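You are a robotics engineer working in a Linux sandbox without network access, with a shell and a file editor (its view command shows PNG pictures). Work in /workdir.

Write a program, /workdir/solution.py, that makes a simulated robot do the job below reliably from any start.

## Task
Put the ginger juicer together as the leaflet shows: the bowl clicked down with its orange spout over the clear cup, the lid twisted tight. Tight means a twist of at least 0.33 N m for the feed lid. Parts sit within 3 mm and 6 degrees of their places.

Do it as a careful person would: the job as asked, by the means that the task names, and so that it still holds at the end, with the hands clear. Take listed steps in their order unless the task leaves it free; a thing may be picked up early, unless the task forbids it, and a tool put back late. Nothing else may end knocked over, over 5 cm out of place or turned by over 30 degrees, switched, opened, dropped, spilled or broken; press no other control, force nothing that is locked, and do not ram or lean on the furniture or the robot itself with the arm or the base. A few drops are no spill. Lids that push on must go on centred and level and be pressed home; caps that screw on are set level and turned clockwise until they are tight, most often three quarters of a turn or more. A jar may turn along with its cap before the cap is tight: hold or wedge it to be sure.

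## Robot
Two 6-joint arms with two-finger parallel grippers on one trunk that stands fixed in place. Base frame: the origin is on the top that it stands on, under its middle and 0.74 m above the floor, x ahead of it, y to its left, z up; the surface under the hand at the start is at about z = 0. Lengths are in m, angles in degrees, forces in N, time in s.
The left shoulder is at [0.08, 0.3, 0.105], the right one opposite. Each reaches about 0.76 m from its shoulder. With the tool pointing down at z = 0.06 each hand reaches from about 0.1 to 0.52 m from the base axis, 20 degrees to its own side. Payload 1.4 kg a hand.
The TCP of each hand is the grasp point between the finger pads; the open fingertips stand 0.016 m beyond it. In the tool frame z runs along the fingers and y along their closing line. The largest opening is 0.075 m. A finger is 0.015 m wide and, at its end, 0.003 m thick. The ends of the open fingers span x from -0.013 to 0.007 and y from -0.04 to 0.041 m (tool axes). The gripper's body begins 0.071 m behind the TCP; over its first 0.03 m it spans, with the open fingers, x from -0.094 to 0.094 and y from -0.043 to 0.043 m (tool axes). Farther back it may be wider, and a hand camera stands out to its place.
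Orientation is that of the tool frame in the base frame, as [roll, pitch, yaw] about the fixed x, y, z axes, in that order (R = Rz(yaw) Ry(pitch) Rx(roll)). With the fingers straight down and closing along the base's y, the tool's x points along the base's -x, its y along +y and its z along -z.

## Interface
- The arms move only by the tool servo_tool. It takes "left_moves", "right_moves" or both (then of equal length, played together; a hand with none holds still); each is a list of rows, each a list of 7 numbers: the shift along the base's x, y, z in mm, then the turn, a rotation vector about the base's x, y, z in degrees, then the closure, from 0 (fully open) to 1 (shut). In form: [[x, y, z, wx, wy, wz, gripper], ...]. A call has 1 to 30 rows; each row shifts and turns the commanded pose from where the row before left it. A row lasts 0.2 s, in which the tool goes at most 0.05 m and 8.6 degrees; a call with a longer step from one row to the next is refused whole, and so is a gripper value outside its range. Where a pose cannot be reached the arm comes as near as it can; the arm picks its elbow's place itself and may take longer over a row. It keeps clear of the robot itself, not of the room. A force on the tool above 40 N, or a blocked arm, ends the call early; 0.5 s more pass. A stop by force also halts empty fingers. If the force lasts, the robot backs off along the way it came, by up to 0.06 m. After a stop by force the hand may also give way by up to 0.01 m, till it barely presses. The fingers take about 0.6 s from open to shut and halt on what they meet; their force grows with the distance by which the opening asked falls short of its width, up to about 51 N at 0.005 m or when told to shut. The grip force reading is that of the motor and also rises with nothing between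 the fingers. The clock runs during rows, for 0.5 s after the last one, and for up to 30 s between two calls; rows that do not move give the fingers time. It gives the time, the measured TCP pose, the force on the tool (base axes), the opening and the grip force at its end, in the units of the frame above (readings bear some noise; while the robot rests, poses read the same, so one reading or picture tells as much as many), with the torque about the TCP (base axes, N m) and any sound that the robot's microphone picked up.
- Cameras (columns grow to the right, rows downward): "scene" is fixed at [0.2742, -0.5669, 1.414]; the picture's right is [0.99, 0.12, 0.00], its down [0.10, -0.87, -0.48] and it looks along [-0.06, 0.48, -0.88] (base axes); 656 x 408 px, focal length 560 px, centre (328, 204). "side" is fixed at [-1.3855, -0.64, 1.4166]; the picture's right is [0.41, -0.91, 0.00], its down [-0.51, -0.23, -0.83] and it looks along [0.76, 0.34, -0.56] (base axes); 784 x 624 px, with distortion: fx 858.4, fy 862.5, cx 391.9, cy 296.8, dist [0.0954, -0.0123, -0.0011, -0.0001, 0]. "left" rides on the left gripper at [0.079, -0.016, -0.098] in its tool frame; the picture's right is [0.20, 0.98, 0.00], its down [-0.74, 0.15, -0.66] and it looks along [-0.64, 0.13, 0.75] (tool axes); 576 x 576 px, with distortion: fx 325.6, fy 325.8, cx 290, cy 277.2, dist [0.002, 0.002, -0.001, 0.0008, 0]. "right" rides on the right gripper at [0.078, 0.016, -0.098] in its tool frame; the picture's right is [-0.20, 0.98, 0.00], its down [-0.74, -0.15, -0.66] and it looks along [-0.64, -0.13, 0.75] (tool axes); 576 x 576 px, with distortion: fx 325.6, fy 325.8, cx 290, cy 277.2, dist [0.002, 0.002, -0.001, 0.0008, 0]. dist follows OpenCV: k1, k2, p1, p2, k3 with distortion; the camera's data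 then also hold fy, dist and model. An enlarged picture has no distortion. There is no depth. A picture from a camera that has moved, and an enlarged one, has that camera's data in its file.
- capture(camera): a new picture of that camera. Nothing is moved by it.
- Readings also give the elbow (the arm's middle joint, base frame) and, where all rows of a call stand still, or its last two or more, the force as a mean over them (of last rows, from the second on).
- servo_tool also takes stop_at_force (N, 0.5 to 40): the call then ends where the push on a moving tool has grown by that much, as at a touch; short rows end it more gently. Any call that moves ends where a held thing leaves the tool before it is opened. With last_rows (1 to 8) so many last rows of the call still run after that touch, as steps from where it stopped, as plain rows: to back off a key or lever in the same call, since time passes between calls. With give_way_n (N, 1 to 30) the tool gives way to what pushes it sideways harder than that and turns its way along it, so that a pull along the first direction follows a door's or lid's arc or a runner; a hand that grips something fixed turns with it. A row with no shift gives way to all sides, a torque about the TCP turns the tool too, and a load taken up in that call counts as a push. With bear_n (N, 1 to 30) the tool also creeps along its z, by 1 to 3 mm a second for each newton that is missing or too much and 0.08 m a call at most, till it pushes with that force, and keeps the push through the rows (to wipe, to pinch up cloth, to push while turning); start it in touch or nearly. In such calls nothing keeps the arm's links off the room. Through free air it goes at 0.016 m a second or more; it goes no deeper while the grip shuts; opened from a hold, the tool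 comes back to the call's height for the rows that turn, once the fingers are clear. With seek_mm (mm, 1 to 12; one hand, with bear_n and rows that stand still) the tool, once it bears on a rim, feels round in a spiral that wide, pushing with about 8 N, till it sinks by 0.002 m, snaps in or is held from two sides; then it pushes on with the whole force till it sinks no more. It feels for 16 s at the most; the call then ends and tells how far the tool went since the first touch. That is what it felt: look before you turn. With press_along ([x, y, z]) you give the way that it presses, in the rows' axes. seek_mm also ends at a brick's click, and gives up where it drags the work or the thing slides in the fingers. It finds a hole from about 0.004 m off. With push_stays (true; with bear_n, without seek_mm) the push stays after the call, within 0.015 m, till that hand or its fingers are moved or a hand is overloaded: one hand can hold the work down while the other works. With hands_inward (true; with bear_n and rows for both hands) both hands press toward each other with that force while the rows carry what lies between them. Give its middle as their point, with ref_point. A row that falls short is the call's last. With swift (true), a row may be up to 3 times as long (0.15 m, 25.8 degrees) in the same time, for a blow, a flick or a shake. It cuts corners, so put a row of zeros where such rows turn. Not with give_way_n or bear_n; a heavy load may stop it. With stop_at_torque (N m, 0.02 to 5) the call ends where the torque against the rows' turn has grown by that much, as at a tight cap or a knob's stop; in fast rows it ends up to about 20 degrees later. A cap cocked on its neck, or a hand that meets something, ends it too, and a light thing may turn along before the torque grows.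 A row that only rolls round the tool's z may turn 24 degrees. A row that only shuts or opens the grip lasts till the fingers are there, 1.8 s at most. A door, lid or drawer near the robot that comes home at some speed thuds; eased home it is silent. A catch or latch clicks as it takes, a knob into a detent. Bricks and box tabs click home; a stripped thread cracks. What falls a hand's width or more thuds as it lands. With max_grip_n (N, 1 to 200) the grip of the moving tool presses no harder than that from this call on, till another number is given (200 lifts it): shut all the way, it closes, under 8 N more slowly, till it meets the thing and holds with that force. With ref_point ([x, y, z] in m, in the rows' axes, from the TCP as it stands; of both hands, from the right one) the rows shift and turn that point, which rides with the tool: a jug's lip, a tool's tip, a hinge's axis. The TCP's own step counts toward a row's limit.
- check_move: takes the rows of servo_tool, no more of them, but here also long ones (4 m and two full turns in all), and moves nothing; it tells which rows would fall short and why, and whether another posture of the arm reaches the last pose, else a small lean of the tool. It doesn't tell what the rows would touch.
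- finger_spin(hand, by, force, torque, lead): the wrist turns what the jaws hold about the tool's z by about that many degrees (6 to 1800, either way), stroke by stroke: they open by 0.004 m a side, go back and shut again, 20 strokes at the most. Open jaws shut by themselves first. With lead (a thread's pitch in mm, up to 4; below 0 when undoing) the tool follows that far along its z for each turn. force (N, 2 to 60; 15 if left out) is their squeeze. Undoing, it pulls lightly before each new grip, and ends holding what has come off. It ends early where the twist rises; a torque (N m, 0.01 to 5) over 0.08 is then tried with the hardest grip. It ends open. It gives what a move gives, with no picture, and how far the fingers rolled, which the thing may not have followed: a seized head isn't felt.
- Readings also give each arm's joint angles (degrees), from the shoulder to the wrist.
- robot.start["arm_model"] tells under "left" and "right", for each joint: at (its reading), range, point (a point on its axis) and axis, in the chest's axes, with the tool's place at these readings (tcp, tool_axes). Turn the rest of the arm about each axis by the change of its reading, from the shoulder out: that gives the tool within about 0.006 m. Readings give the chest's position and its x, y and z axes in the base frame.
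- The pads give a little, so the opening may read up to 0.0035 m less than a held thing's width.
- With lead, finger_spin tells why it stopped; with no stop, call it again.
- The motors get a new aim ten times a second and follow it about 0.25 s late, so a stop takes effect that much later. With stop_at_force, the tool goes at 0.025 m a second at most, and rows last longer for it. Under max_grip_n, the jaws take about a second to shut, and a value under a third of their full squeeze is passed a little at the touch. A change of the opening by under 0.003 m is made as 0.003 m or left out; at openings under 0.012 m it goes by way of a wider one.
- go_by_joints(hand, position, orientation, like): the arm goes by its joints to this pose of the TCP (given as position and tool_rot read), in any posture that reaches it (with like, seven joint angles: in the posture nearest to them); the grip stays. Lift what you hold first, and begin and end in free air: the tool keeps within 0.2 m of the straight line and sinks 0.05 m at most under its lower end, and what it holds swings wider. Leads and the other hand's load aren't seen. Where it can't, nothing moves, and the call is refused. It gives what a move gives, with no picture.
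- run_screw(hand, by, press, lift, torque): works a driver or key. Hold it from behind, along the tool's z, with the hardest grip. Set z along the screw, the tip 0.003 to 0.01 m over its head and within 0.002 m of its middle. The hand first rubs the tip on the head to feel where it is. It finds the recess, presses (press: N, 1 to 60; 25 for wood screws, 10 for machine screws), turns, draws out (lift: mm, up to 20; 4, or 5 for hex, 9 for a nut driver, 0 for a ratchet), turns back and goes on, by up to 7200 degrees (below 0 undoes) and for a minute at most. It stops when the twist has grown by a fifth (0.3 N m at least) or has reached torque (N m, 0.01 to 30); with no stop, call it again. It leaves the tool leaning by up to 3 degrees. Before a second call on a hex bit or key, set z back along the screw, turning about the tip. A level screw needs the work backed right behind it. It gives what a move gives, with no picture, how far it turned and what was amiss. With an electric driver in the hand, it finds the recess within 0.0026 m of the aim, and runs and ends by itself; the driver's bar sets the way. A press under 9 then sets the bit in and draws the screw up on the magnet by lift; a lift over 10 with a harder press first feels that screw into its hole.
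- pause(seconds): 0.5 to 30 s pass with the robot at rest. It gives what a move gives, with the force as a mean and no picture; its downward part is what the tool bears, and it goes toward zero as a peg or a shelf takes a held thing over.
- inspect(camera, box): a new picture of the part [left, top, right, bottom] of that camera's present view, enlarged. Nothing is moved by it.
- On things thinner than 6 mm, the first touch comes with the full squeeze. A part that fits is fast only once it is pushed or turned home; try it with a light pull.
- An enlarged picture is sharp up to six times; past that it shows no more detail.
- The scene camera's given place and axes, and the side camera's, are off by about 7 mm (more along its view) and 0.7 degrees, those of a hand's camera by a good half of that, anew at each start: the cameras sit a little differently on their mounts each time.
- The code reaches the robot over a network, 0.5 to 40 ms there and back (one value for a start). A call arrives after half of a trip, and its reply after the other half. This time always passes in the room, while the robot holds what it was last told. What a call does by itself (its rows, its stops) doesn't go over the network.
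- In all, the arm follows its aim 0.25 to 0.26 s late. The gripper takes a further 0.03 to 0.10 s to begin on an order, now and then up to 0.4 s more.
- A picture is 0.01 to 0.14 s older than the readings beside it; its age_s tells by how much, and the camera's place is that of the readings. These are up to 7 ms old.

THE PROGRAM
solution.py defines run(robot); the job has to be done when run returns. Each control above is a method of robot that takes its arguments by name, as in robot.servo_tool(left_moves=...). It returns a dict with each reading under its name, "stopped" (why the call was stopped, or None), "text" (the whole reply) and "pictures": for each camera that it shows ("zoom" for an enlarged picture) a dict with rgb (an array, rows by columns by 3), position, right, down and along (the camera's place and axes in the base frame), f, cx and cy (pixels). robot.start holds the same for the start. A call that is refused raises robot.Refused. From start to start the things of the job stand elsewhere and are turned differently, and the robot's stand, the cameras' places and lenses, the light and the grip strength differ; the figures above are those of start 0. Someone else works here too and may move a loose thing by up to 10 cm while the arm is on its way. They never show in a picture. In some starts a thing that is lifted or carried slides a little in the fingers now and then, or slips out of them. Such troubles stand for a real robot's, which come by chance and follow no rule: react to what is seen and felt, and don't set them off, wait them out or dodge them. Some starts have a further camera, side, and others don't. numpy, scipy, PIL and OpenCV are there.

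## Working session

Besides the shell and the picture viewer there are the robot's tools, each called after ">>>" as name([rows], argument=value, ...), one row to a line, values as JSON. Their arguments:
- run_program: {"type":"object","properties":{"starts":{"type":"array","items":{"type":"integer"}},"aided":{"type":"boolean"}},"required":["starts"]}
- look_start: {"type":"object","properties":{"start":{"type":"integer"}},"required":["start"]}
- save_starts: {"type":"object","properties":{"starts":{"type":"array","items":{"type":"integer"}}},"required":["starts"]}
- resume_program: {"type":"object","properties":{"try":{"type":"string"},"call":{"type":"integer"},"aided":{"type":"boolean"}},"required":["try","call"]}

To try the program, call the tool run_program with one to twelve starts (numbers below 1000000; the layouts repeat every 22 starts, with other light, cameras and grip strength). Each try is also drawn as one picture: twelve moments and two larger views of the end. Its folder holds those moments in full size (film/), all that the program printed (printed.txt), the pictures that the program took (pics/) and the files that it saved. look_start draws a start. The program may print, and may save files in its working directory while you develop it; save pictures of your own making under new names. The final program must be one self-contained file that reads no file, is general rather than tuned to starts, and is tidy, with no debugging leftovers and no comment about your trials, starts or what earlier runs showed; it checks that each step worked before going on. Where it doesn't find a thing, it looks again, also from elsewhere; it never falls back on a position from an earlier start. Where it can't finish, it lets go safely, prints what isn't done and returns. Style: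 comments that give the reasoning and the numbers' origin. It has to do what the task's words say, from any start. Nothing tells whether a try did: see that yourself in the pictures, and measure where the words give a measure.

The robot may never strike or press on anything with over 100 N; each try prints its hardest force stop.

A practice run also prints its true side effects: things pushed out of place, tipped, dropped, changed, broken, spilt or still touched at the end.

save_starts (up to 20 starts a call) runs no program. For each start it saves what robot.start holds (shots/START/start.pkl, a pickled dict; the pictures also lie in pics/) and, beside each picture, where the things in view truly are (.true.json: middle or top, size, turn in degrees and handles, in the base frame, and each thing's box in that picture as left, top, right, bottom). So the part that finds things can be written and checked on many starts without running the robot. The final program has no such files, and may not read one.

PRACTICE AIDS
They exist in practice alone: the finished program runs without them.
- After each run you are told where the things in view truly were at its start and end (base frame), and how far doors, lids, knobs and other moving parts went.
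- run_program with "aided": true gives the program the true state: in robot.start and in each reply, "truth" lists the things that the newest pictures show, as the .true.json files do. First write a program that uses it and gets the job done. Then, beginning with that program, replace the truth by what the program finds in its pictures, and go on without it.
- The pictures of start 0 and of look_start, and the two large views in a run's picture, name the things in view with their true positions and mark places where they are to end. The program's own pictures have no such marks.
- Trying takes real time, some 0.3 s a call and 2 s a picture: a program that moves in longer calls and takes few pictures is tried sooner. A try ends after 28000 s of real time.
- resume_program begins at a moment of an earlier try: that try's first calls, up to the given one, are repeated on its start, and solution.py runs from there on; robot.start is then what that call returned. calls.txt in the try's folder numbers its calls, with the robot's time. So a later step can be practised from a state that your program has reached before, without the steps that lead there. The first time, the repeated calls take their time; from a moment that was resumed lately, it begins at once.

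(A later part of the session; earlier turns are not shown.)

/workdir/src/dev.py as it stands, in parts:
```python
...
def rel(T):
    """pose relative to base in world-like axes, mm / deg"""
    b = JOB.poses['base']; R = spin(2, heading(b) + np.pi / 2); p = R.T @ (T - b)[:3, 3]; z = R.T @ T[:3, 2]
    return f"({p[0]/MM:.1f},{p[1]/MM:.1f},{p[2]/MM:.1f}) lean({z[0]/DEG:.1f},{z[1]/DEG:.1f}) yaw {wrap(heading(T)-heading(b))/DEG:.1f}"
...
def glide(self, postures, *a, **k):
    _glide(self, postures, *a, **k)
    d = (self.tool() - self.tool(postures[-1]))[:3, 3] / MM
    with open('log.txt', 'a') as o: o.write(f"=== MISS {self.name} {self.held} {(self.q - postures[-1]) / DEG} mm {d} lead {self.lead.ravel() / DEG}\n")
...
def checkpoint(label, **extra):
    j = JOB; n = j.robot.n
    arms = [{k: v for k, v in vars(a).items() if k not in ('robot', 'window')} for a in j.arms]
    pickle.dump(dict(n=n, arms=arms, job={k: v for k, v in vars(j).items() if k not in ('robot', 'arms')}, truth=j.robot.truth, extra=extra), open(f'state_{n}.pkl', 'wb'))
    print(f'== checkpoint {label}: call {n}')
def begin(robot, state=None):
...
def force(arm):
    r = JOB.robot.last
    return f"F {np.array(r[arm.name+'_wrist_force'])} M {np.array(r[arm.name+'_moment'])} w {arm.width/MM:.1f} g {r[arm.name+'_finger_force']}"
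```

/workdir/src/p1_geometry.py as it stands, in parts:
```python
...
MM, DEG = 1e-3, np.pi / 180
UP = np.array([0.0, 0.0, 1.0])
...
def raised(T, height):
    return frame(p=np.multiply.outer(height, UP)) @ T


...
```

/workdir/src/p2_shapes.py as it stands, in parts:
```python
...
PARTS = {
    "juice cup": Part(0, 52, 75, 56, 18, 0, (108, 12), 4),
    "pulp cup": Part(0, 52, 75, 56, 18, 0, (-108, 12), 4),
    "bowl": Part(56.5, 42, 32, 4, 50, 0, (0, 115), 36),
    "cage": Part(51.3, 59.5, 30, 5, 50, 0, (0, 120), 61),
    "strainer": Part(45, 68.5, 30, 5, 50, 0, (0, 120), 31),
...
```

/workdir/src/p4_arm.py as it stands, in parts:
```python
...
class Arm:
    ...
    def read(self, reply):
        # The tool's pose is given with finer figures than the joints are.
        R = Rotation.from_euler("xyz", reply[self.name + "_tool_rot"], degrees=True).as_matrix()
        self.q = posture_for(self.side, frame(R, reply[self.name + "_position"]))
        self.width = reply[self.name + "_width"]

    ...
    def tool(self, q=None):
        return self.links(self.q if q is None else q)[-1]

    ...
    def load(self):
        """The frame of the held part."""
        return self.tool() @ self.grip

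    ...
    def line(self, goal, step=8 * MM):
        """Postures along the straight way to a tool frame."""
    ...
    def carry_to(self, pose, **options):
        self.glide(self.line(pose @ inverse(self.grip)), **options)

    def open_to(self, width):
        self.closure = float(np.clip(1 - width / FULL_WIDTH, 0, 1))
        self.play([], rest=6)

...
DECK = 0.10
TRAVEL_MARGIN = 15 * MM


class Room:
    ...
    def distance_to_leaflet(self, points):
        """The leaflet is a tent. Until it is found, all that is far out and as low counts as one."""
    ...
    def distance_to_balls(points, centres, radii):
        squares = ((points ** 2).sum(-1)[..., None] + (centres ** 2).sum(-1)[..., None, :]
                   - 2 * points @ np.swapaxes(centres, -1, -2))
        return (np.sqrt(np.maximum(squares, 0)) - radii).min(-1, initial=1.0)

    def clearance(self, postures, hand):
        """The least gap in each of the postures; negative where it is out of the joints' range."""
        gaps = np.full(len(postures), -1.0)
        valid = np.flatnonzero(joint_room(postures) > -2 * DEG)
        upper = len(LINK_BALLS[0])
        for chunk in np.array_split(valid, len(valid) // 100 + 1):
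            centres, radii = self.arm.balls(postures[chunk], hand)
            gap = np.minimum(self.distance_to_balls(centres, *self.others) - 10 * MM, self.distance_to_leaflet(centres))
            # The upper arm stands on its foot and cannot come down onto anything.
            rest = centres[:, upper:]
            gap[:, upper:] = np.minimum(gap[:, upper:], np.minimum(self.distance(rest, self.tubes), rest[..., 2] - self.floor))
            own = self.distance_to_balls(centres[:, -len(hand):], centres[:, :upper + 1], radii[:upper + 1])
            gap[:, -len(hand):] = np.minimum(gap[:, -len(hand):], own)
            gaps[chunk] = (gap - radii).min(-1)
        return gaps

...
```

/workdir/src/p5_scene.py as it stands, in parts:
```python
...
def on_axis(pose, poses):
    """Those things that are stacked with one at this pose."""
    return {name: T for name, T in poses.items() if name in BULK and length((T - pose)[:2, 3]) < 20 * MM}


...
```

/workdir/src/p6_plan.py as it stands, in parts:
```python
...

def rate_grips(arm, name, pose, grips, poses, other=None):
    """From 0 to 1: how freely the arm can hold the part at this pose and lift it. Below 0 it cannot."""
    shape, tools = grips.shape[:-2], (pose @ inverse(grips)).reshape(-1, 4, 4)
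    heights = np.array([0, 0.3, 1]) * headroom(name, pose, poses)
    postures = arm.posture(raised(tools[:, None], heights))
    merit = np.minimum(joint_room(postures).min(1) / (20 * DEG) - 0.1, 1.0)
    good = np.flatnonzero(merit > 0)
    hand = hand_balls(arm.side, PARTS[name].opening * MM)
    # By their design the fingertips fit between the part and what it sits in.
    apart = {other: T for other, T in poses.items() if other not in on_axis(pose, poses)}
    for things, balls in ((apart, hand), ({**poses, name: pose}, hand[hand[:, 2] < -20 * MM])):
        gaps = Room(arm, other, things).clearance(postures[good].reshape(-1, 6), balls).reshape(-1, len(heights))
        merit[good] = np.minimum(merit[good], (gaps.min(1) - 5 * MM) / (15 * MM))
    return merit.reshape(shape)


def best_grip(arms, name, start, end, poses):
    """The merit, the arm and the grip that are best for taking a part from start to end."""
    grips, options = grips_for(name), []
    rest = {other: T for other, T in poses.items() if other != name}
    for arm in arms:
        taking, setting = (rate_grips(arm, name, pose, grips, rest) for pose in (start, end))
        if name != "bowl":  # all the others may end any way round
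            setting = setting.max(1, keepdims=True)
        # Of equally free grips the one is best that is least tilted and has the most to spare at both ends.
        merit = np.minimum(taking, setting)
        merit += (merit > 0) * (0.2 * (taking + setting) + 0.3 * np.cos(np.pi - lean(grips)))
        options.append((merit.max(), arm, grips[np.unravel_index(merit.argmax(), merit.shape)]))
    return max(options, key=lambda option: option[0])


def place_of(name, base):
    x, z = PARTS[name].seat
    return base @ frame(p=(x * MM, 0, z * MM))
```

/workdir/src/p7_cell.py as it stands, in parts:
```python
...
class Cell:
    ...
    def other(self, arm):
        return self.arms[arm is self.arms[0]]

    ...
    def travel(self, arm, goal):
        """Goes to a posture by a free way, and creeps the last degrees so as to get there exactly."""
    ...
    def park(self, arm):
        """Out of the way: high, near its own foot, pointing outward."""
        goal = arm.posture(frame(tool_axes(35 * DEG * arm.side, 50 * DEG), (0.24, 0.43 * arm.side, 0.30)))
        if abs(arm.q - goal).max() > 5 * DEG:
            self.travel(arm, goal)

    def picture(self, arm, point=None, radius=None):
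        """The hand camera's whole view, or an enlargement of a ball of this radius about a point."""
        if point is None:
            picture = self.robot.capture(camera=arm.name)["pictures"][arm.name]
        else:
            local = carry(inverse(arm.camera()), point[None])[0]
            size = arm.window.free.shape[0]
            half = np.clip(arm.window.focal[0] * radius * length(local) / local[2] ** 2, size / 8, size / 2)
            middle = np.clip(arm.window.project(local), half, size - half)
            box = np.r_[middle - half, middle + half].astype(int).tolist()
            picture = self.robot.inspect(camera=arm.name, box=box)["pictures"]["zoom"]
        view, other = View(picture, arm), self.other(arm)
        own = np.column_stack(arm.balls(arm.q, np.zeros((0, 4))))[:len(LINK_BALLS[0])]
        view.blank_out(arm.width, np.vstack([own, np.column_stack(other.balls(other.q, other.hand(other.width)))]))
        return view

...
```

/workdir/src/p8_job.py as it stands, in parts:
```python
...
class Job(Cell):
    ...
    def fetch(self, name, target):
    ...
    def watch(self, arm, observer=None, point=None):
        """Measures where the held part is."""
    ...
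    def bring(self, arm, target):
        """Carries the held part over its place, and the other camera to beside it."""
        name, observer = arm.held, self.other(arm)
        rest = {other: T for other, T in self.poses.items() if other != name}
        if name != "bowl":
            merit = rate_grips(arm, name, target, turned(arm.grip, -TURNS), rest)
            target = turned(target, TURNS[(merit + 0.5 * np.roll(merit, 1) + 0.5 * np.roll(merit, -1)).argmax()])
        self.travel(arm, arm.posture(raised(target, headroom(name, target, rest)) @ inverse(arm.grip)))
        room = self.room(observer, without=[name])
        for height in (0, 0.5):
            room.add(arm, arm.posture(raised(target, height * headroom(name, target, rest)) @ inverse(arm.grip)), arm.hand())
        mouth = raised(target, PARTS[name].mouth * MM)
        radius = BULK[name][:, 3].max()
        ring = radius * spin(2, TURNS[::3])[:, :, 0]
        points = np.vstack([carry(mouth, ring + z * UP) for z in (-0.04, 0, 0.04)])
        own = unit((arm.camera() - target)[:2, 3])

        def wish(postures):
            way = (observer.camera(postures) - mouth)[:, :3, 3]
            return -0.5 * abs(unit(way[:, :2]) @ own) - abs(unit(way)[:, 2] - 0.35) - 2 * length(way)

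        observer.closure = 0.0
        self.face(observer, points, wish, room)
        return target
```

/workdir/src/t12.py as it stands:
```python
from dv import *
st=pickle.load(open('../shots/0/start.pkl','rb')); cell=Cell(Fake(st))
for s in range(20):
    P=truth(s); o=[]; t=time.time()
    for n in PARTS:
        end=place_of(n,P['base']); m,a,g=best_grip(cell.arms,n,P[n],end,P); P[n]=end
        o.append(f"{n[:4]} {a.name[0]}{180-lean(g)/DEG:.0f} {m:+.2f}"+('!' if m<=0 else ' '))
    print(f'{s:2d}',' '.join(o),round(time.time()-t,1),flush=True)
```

>>> resume_program(try="018_start25", call=131, aided=true)

```text
start 25: the program ran to its end; ended at 297 s after 50 calls; force stops 0; side effects: none; picture: runs/019_start25/film.png
truly, at the start (base frame, m): pulp cup middle [0.102, -0.172, 0.04], turned -23.0 degrees; juice cup middle [0.161, 0.034, 0.04], turned -139.0 degrees; wiper cage middle [0.253, 0.343, 0.035], turned 155.0 degrees; cone strainer middle [0.27, -0.205, 0.04], turned -90.0 degrees; juicer auger middle [0.464, -0.098, 0.041], turned -85.0 degrees; juicer pusher middle [0.155, 0.16, 0.042], turned -96.0 degrees; juicer bowl middle [0.418, 0.3, 0.033], turned -82.0 degrees; feed lid middle [0.419, -0.233, 0.05], turned -67.0 degrees; drip pan middle [0.281, -0.496, 0.015], turned -65.0 degrees; cross bar middle [0.44, -0.52, 0.012], turned -87.0 degrees; juicer base middle [0.33, 0.045, 0.076], turned -90.0 degrees; juicer leaflet middle [0.619, 0.045, 0.133], turned -90.0 degrees; honey press frame middle [0.33, -0.705, 0.08], turned -90.0 degrees
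truly, at the end (base frame, m): pulp cup middle [0.102, -0.172, 0.04], turned -23.0 degrees; juice cup middle [0.33, -0.063, 0.052], turned -67.0 degrees; wiper cage middle [0.253, 0.343, 0.035], turned 155.0 degrees; cone strainer middle [0.27, -0.205, 0.04], turned -90.0 degrees; juicer auger middle [0.464, -0.098, 0.041], turned -85.0 degrees; juicer pusher middle [0.155, 0.16, 0.042], turned -96.0 degrees; juicer bowl middle [0.418, 0.3, 0.033], turned -82.0 degrees; feed lid middle [0.419, -0.233, 0.05], turned -67.0 degrees; drip pan middle [0.281, -0.496, 0.015], turned -65.0 degrees; cross bar middle [0.44, -0.52, 0.012], turned -87.0 degrees; walnut tray middle [0.22, 0.7, 0.014], turned -90.0 degrees; honey press frame middle [0.33, -0.705, 0.08], turned -90.0 degrees
   other 172 hand47-fore6 stand 2 hand at [-0.03  0.04  0.41] own 189
ok    other 55 hand47-upper3 stand -5 hand at [ 0.02 -0.04  0.2 ] own 154
ok    other 192 hand16-upper5 stand -21 hand at [-0.01  0.02  0.27] own 96
SHORT 21 the arm would meet the other arm | other 31 hand76-upper3 stand 30 fore at [ 0.05 -0.01  0.37] own 193
SHORT 24 the arm would meet the other arm | other -10 hand72-wrist12 stand 24 fore at [0.09 0.02 0.3 ] own 187
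ok    other 220 hand46-upper5 stand -14 hand at [-0.03  0.03  0.25] own 131
ok    other 34 hand96-upper5 stand -33 hand at [ 0.01 -0.03  0.3 ] own 192
SHORT 26 the arm would meet the other arm | other -4 hand42-fore7 stand 29 fore at [ 0.08 -0.03  0.34] own 191
ok    other 5 hand46-fore8 stand 104 fore at [0.1  0.1  0.43] own 182
ok    other 62 hand96-upper4 stand -22 wrist at [0.04 0.02 0.3 ] own 146
ok    other 47 hand62-upper5 stand -47 hand at [-0.05 -0.01  0.37] own 190
SHORT 28 the arm would meet the robot's body | other 181 hand76-upper3 stand -15 hand at [ 0.03 -0.02  0.12] own 169
SHORT 27 the arm would meet the robot's body | other 144 hand14-upper5 stand -31 hand at [-0.06  0.01  0.31] own 154
SHORT 24 the arm would meet the other arm | other 0 hand96-upper3 stand 47 fore at [ 0.06 -0.02  0.39] own 166
SHORT 19 the arm would meet the other arm | other 15 hand37-fore8 stand 98 fore at [0.11 0.03 0.41] own 192
SHORT 16 the arm would meet the other arm | other -18 hand96-fore7 stand 20 fore at [ 0.06 -0.04  0.34] own 179
ok    other 287 hand38-upper5 stand -29 hand at [-0.1   0.14  0.4 ] own 139
ok    other 9 hand48-upper1 stand 45 hand at [ 0.14 -0.21  0.09] own 170
SHORT 20 the arm would meet the other arm | other -12 hand48-upper2 stand 19 fore at [0.08 0.02 0.31] own 189
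ok    other -19 hand72-hand96 stand 64 fore at [0.12 0.04 0.33] own 178
ok    other 232 hand38-upper5 stand -42 hand at [-0.12  0.13  0.38] own 81
ok    other 128 hand14-upper5 stand -34 hand at [-0.02  0.01  0.2 ] own 142
SHORT 26 the arm would meet the robot's body | other 138 hand37-upper5 stand -30 hand at [-0.03  0.    0.27] own 97
ok    other 171 hand96-upper5 stand -31 hand at [ 0.02 -0.    0.25] own 127
ok    other 128 hand38-upper3 stand -27 wrist at [0.04 0.02 0.18] own 172
SHORT 26 the arm would meet the robot's body | other 118 hand16-upper4 stand -40 hand at [-0.02 -0.01  0.24] own 156
ok    other 95 hand70-upper5 stand 2 hand at [ 0.01 -0.04  0.3 ] own 143
ok    other 239 hand38-upper5 stand -34 hand at [-0.1   0.13  0.21] own 33
```

```bash
cd /workdir/src; python3 - <<'E'
s=open('p4_arm.py').read()
s=s.replace('''            gap = np.minimum(self.distance_to_balls(centres, *self.others) - 10 * MM, self.distance_to_leaflet(centres))
''','''            # The robot's own guard stops an arm up to 35 mm short of the other one.
            gap = np.minimum(self.distance_to_balls(centres, *self.others) - 35 * MM, self.distance_to_leaflet(centres))
''')
s=s.replace("TRAVEL_MARGIN = 15 * MM\n","TRAVEL_MARGIN = 15 * MM\nPARKED = np.array([-50, 5, 75, 60, 90, 0]) * DEG  # high and swung outward, clear of the other arm's work\n")
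open('p4_arm.py','w').write(s)
s=open('p7_cell.py').read()
old=s[s.index('        """Out of the way: high'):s.index("    def picture(")]
s=s.replace(old,'''        if abs(arm.q - PARKED).max() > 5 * DEG:
            self.travel(arm, PARKED)

''')
open('p7_cell.py','w').write(s)
s=open('p6_plan.py').read()
s=s.replace("def rate_grips(arm, name, pose, grips, poses, other=None):","def rate_grips(arm, other, name, pose, grips, poses):")
s=s.replace('''apart = {other: T for other, T in poses.items() if other not in on_axis(pose, poses)}''','''apart = {thing: T for thing, T in poses.items() if thing not in on_axis(pose, poses)}''')
s=s.replace('''    for arm in arms:
        taking, setting = (rate_grips(arm, name,''','''    for arm, other in (arms, arms[::-1]):
        taking, setting = (rate_grips(arm, other, name,''')
open('p6_plan.py','w').write(s)
s=open('p8_job.py').read()
s=s.replace("rate_grips(arm, name, target,","rate_grips(arm, observer, name, target,")
open('p8_job.py','w').write(s)
E
sed -i 's/^for s in range(20):/for a in cell.arms: a.q=PARKED.copy()\nprint(cell.arms[0].tool()[:3,3])\nfor s in range(20):/' t12.py; ./build.sh; python3 t12.py
cat > x1.py <<'E'
def run(robot):
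    job, _ = begin(robot, '/workdir/runs/018_start25/state_131.pkl')
    for name in ('pulp cup', 'bowl'):
        target = place_of(name, job.poses['base'])
        arm = job.fetch(name, target); print(force(arm))
        target = job.bring(arm, target); obs = job.other(arm)
        for h in (30, 12, 6, 0) if name != 'bowl' else (50, 40):
            arm.carry_to(raised(target, h * MM)); print('h', h, rel(arm.load()), force(arm))
            job.watch(arm, obs, target[:3, 3] + 0.03 * UP)
        if name == 'bowl': break
        arm.held = None; arm.open_to(PARTS[name].opening * MM)
        arm.glide(arm.line(raised(arm.tool(), 0.1)))
        job.poses[name] = target; job.mounted.append(name)
        job.park(obs); job.park(arm)
        checkpoint(name)
    checkpoint('bowl over', target=target)
E
./build.sh dev.py x1.py
```

```text
[0.314 0.602 0.257]
 0 juic r60 +0.66  pulp l35 +1.20  bowl l25 +1.16  cage l40 +1.17  stra l40 +1.36  auge l50 +1.00  lid r55 +1.57  push l55 +1.49  3.1
 1 juic r40 +1.37  pulp l45 +1.51  bowl r65 -0.51! cage l40 +1.39  stra l50 +0.99  auge r40 +1.33  lid r45 +1.61  push r55 +1.57  3.0
 2 juic r40 +1.37  pulp l35 +1.01  bowl l25 +1.16  cage l35 +1.05  stra l40 +1.36  auge l50 +0.98  lid r55 +1.57  push r65 +1.33  3.0
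 3 juic r30 +1.27  pulp l40 +1.41  bowl l25 +1.09  cage l40 +1.47  stra l40 +1.43  auge r45 +1.26  lid r50 +1.59  push r55 +1.56  3.2
 4 juic r60 -0.02! pulp l40 +1.38  bowl l25 +1.16  cage l40 +1.51  stra l40 +1.36  auge l50 +0.96  lid l50 +1.59  push r65 +1.33  2.9
 5 juic r40 +1.38  pulp l50 +1.59  bowl l30 +1.04  cage r40 +1.60  stra r35 +0.74  auge l45 +1.26  lid r45 +1.61  push r55 +1.57  3.2
 6 juic r50 +1.55  pulp l35 +1.20  bowl l25 +1.16  cage l40 +1.54  stra l40 +1.36  auge l40 +0.98  lid l50 +1.59  push l60 +1.55  3.0
 7 juic r50 +1.52  pulp l55 +1.56  bowl l40 -0.28! cage l40 +1.60  stra l40 +1.43  auge r45 +1.26  lid r50 +1.59  push l55 +1.57  3.4
 8 juic r30 +1.19  pulp l45 +1.51  bowl l30 +1.04  cage l40 +1.48  stra r40 +1.11  auge r40 +1.34  lid r45 +1.61  push r55 +1.57  3.3
 9 juic r45 +1.54  pulp l35 +1.20  bowl l25 +1.16  cage l40 +1.60  stra l40 +1.36  auge l45 +1.08  lid l50 +1.59  push l60 +1.55  3.4
10 juic r30 +1.27  pulp r45 -0.00! bowl l25 +1.09  cage l40 +1.60  stra l40 +1.43  auge r45 +1.26  lid r50 +1.59  push l55 +1.57  3.4
11 juic r50 +1.59  pulp l35 +1.34  bowl l25 +1.09  cage l40 +1.34  stra l45 +1.25  auge r45 +1.26  lid r50 +1.59  push l55 +1.57  3.2
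12 juic r30 +1.09  pulp l50 +1.57  bowl l25 +1.16  cage l40 +1.16  stra l40 +1.36  auge l40 +1.29  lid r55 +1.57  push r65 +1.33  3.2
13 juic r55 +1.51  pulp l40 +1.07  bowl l40 +0.57  cage r40 +1.60  stra r40 +0.70  auge r40 +1.34  lid r45 +1.61  push r55 +1.57  3.1
14 juic r50 +1.57  pulp l35 +1.34  bowl l25 +1.09  cage l40 +1.50  stra l45 +1.25  auge r45 +1.26  lid r50 +1.59  push r55 +1.56  3.0
15 juic r35 +1.32  pulp l45 +1.29  bowl l30 +1.04  cage l40 +1.54  stra l50 +0.91  auge r40 +1.34  lid r45 +1.61  push r55 +1.57  3.2
16 juic r55 +1.57  pulp l50 +1.56  bowl l30 +1.04  cage r45 +1.35  stra r45 +1.23  auge r40 +1.34  lid r45 +1.61  push r55 +1.57  3.0
17 juic l20 -0.05! pulp l35 +1.18  bowl l45 +0.24  cage l40 +1.37  stra l40 +1.36  auge l45 +1.18  lid r55 +1.57  push r65 +0.94  2.8
18 juic r50 +0.56  pulp l45 +1.45  bowl l25 +1.16  cage l40 +1.28  stra l40 +1.36  auge l45 +1.23  lid r55 +1.57  push l60 +1.55  2.7
19 juic r30 +1.09  pulp l45 +1.54  bowl l30 +1.04  cage r40 +1.60  stra r40 +1.36  auge r40 +1.34  lid r45 +1.61  push r55 +1.57  3.3
```

>>> resume_program(try="018_start25", call=131, aided=true)

```text
start 25: the program ran to its end; ended at 440 s after 73 calls; force stops 0; side effects: sj bowl is still touched; picture: runs/020_start25/film.png
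truly, at the start (base frame, m): pulp cup middle [0.102, -0.172, 0.04], turned -23.0 degrees; juice cup middle [0.161, 0.034, 0.04], turned -139.0 degrees; wiper cage middle [0.253, 0.343, 0.035], turned 155.0 degrees; cone strainer middle [0.27, -0.205, 0.04], turned -90.0 degrees; juicer auger middle [0.464, -0.098, 0.041], turned -85.0 degrees; juicer pusher middle [0.155, 0.16, 0.042], turned -96.0 degrees; juicer bowl middle [0.418, 0.3, 0.033], turned -82.0 degrees; feed lid middle [0.419, -0.233, 0.05], turned -67.0 degrees; drip pan middle [0.281, -0.496, 0.015], turned -65.0 degrees; cross bar middle [0.44, -0.52, 0.012], turned -87.0 degrees; juicer base middle [0.33, 0.045, 0.076], turned -90.0 degrees; juicer leaflet middle [0.619, 0.045, 0.133], turned -90.0 degrees; honey press frame middle [0.33, -0.705, 0.08], turned -90.0 degrees
truly, at the end (base frame, m): pulp cup middle [0.331, 0.153, 0.052], turned -3.0 degrees; juice cup middle [0.33, -0.063, 0.052], turned -67.0 degrees; wiper cage middle [0.253, 0.343, 0.035], turned 155.0 degrees; cone strainer middle [0.27, -0.205, 0.04], turned -90.0 degrees; juicer auger middle [0.464, -0.098, 0.041], turned -85.0 degrees; juicer pusher middle [0.155, 0.16, 0.042], turned -96.0 degrees; juicer bowl middle [0.327, 0.046, 0.184], turned -90.0 degrees; feed lid middle [0.419, -0.233, 0.05], turned -67.0 degrees; juicer base middle [0.33, 0.045, 0.076], turned -90.0 degrees; juicer leaflet middle [0.619, 0.045, 0.133], turned -90.0 degrees; drip pan middle [0.281, -0.496, 0.015], turned -65.0 degrees
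9/0.4 moved 1.3mm 0.1d  | true[139] (89,-278,0..100) tilt 0 yaw 23
  [144] take pulp cup (-228.4,-219.3,-0.1) lean(0.8,1.2) yaw 89.6 sup 0.57/1.0 moved 2.9mm 1.5d  | true[144] (-228,-217,0..80) tilt 0 yaw 67
width 54.199999999999996
  [149] watch pulp cup (-231.7,-216.2,119.0) lean(0.4,1.1) yaw 89.3 sup 0.76/0.3 moved 4.0mm 0.7d  | true[149] (-230,-215,118..198) tilt 0 yaw 67
F [-1.6  7.3 -5. ] M [-0.1   0.02  0.01] w 54.2 g 15.5
h 30 (-0.9,109.5,42.3) lean(-0.4,-0.2) yaw 110.2 F [0.4 1.6 2.7] M [0.09 0.06 0.01] w 54.2 g 14.8
  [159] watch pulp cup (-0.1,110.2,43.0) lean(0.1,-1.2) yaw 110.2 sup 0.60/1.0 moved 1.3mm 1.1d base:0.62/1.1 | true[159] (0,110,42..123) tilt 1 yaw 87
h 12 (-0.9,109.3,24.6) lean(-0.2,-0.2) yaw 110.2 F [-0.2 -1.8  2.8] M [0.14 0.09 0.06] w 54.2 g 14.8
  [163] watch pulp cup (-1.7,107.5,24.7) lean(-0.4,-0.1) yaw 110.1 sup 0.44/1.0 moved 2.0mm 0.3d base:0.56/1.2 | true[163] (-2,107,24..104) tilt 0 yaw 87
h 6 (0.6,108.5,19.6) lean(-0.4,-0.1) yaw 110.2 F [-0.2 -2.6  3.3] M [0.14 0.07 0.11] w 54.2 g 14.7
  [167] watch pulp cup (-2.5,110.2,18.7) lean(-0.0,-0.1) yaw 110.3 sup 0.35/1.0 moved 3.5mm 0.3d base:0.56/1.2 | true[167] (0,108,19..99) tilt 0 yaw 87
h 0 (-1.1,107.8,13.7) lean(-0.2,0.0) yaw 109.8 F [-0.2  0.   3.4] M [0.11 0.09 0.09] w 54.2 g 15.4
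  [171] watch pulp cup (1.0,108.9,13.5) lean(-0.4,0.0) yaw 109.8 sup 0.47/1.0 moved 2.5mm 0.3d base:0.58/1.2 | true[171] (2,108,13..94) tilt 0 yaw 87
== checkpoint pulp cup: call 178
plan bowl left 1.246938347752359 25.0
  [182] look_again bowl (87.4,255.3,0.8) lean(-0.1,-0.1) yaw 8.1 sup 0.48/1.0 moved 2.3mm 1.7d  | true[182] (88,255,0..66) tilt 0 yaw 8
  [187] take bowl (86.8,256.2,1.0) lean(-0.0,-0.3) yaw 8.3 sup 0.47/0.9 moved 1.4mm 0.3d  | true[187] (88,255,0..66) tilt 0 yaw 8
width 3.5
  [192] watch bowl (84.9,253.3,114.0) lean(0.3,-0.9) yaw 5.5 sup 0.43/0.7 moved 7.4mm 3.5d  | true[192] (84,251,111..182) tilt 1 yaw 3
F [-5.8 -1.1 -6.2] M [-0.05 -0.04  0.06] w 3.5 g 49.7
h 50 (-4.7,1.4,158.9) lean(1.3,-0.8) yaw -0.0 F [ 6.1 -4.3  4.8] M [-0.02  0.22  0.05] w 3.5 g 50.0
  [200] watch bowl (-5.7,0.6,158.8) lean(1.5,-0.9) yaw -2.2 sup 0.43/1.5 moved 1.2mm 2.2d base:0.63/0.9 | true[200] (-5,1,155..228) tilt 2 yaw -3
h 40 (-2.9,-0.1,150.9) lean(1.0,-0.1) yaw 0.2 F [ 4.6 -4.6  3.8] M [ 0.    0.15 -0.08] w 3.5 g 50.3
  [204] watch bowl (-3.2,-0.2,151.1) lean(0.9,-0.2) yaw 0.1 sup 0.43/1.5 moved 0.4mm 0.2d base:0.62/0.9 | true[204] (-3,1,149..218) tilt 1 yaw 0
== checkpoint bowl over: call 204
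```

```bash
cd /workdir; ls; ls src runs; wc -l src/*.py; cat src/build.sh
```

```text
dev
pics
runs
shots
solution.py
src
start0
runs:
002_start0
003_start7
004_start8
005_start10
005_start3
005_start9
006_start8
007_start17
008_start0
008_start5
009_start0
009_start5
010_start5
011_start5
012_start23
012_start29
012_start35
012_start39
013_start25
014_start25
015_start25
016_start25
017_start25
018_start25
019_start25
020_start25

src:
build.sh
dev.py
dev_survey.py
dv.py
p1_geometry.py
p2_shapes.py
p3_vision.py
p4_arm.py
p5_scene.py
p6_plan.py
p7_cell.py
p8_job.py
show.py
t1.py
t10.py
t11.py
t12.py
t13.py
t14.py
t15.py
t2.py
t3.py
t4.py
t5.py
t6.py
t7.py
t8.py
t9.py
x1.py
x2.py
    96 src/dev.py
    22 src/dev_survey.py
    64 src/dv.py
   215 src/p1_geometry.py
   197 src/p2_shapes.py
   233 src/p3_vision.py
   273 src/p4_arm.py
   146 src/p5_scene.py
    62 src/p6_plan.py
   166 src/p7_cell.py
   125 src/p8_job.py
     9 src/show.py
    15 src/t1.py
    14 src/t10.py
    15 src/t11.py
    10 src/t12.py
    10 src/t13.py
    22 src/t14.py
    15 src/t15.py
    14 src/t2.py
    20 src/t3.py
     8 src/t4.py
     4 src/t5.py
    11 src/t6.py
     8 src/t7.py
    11 src/t8.py
    17 src/t9.py
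    16 src/x1.py
    26 src/x2.py
  1844 total
#!/bin/sh
cd /workdir/src; cat p[0-9]*.py "$@" > ../solution.py; python3 -c "import ast,sys; ast.parse(open('../solution.py').read())"
```

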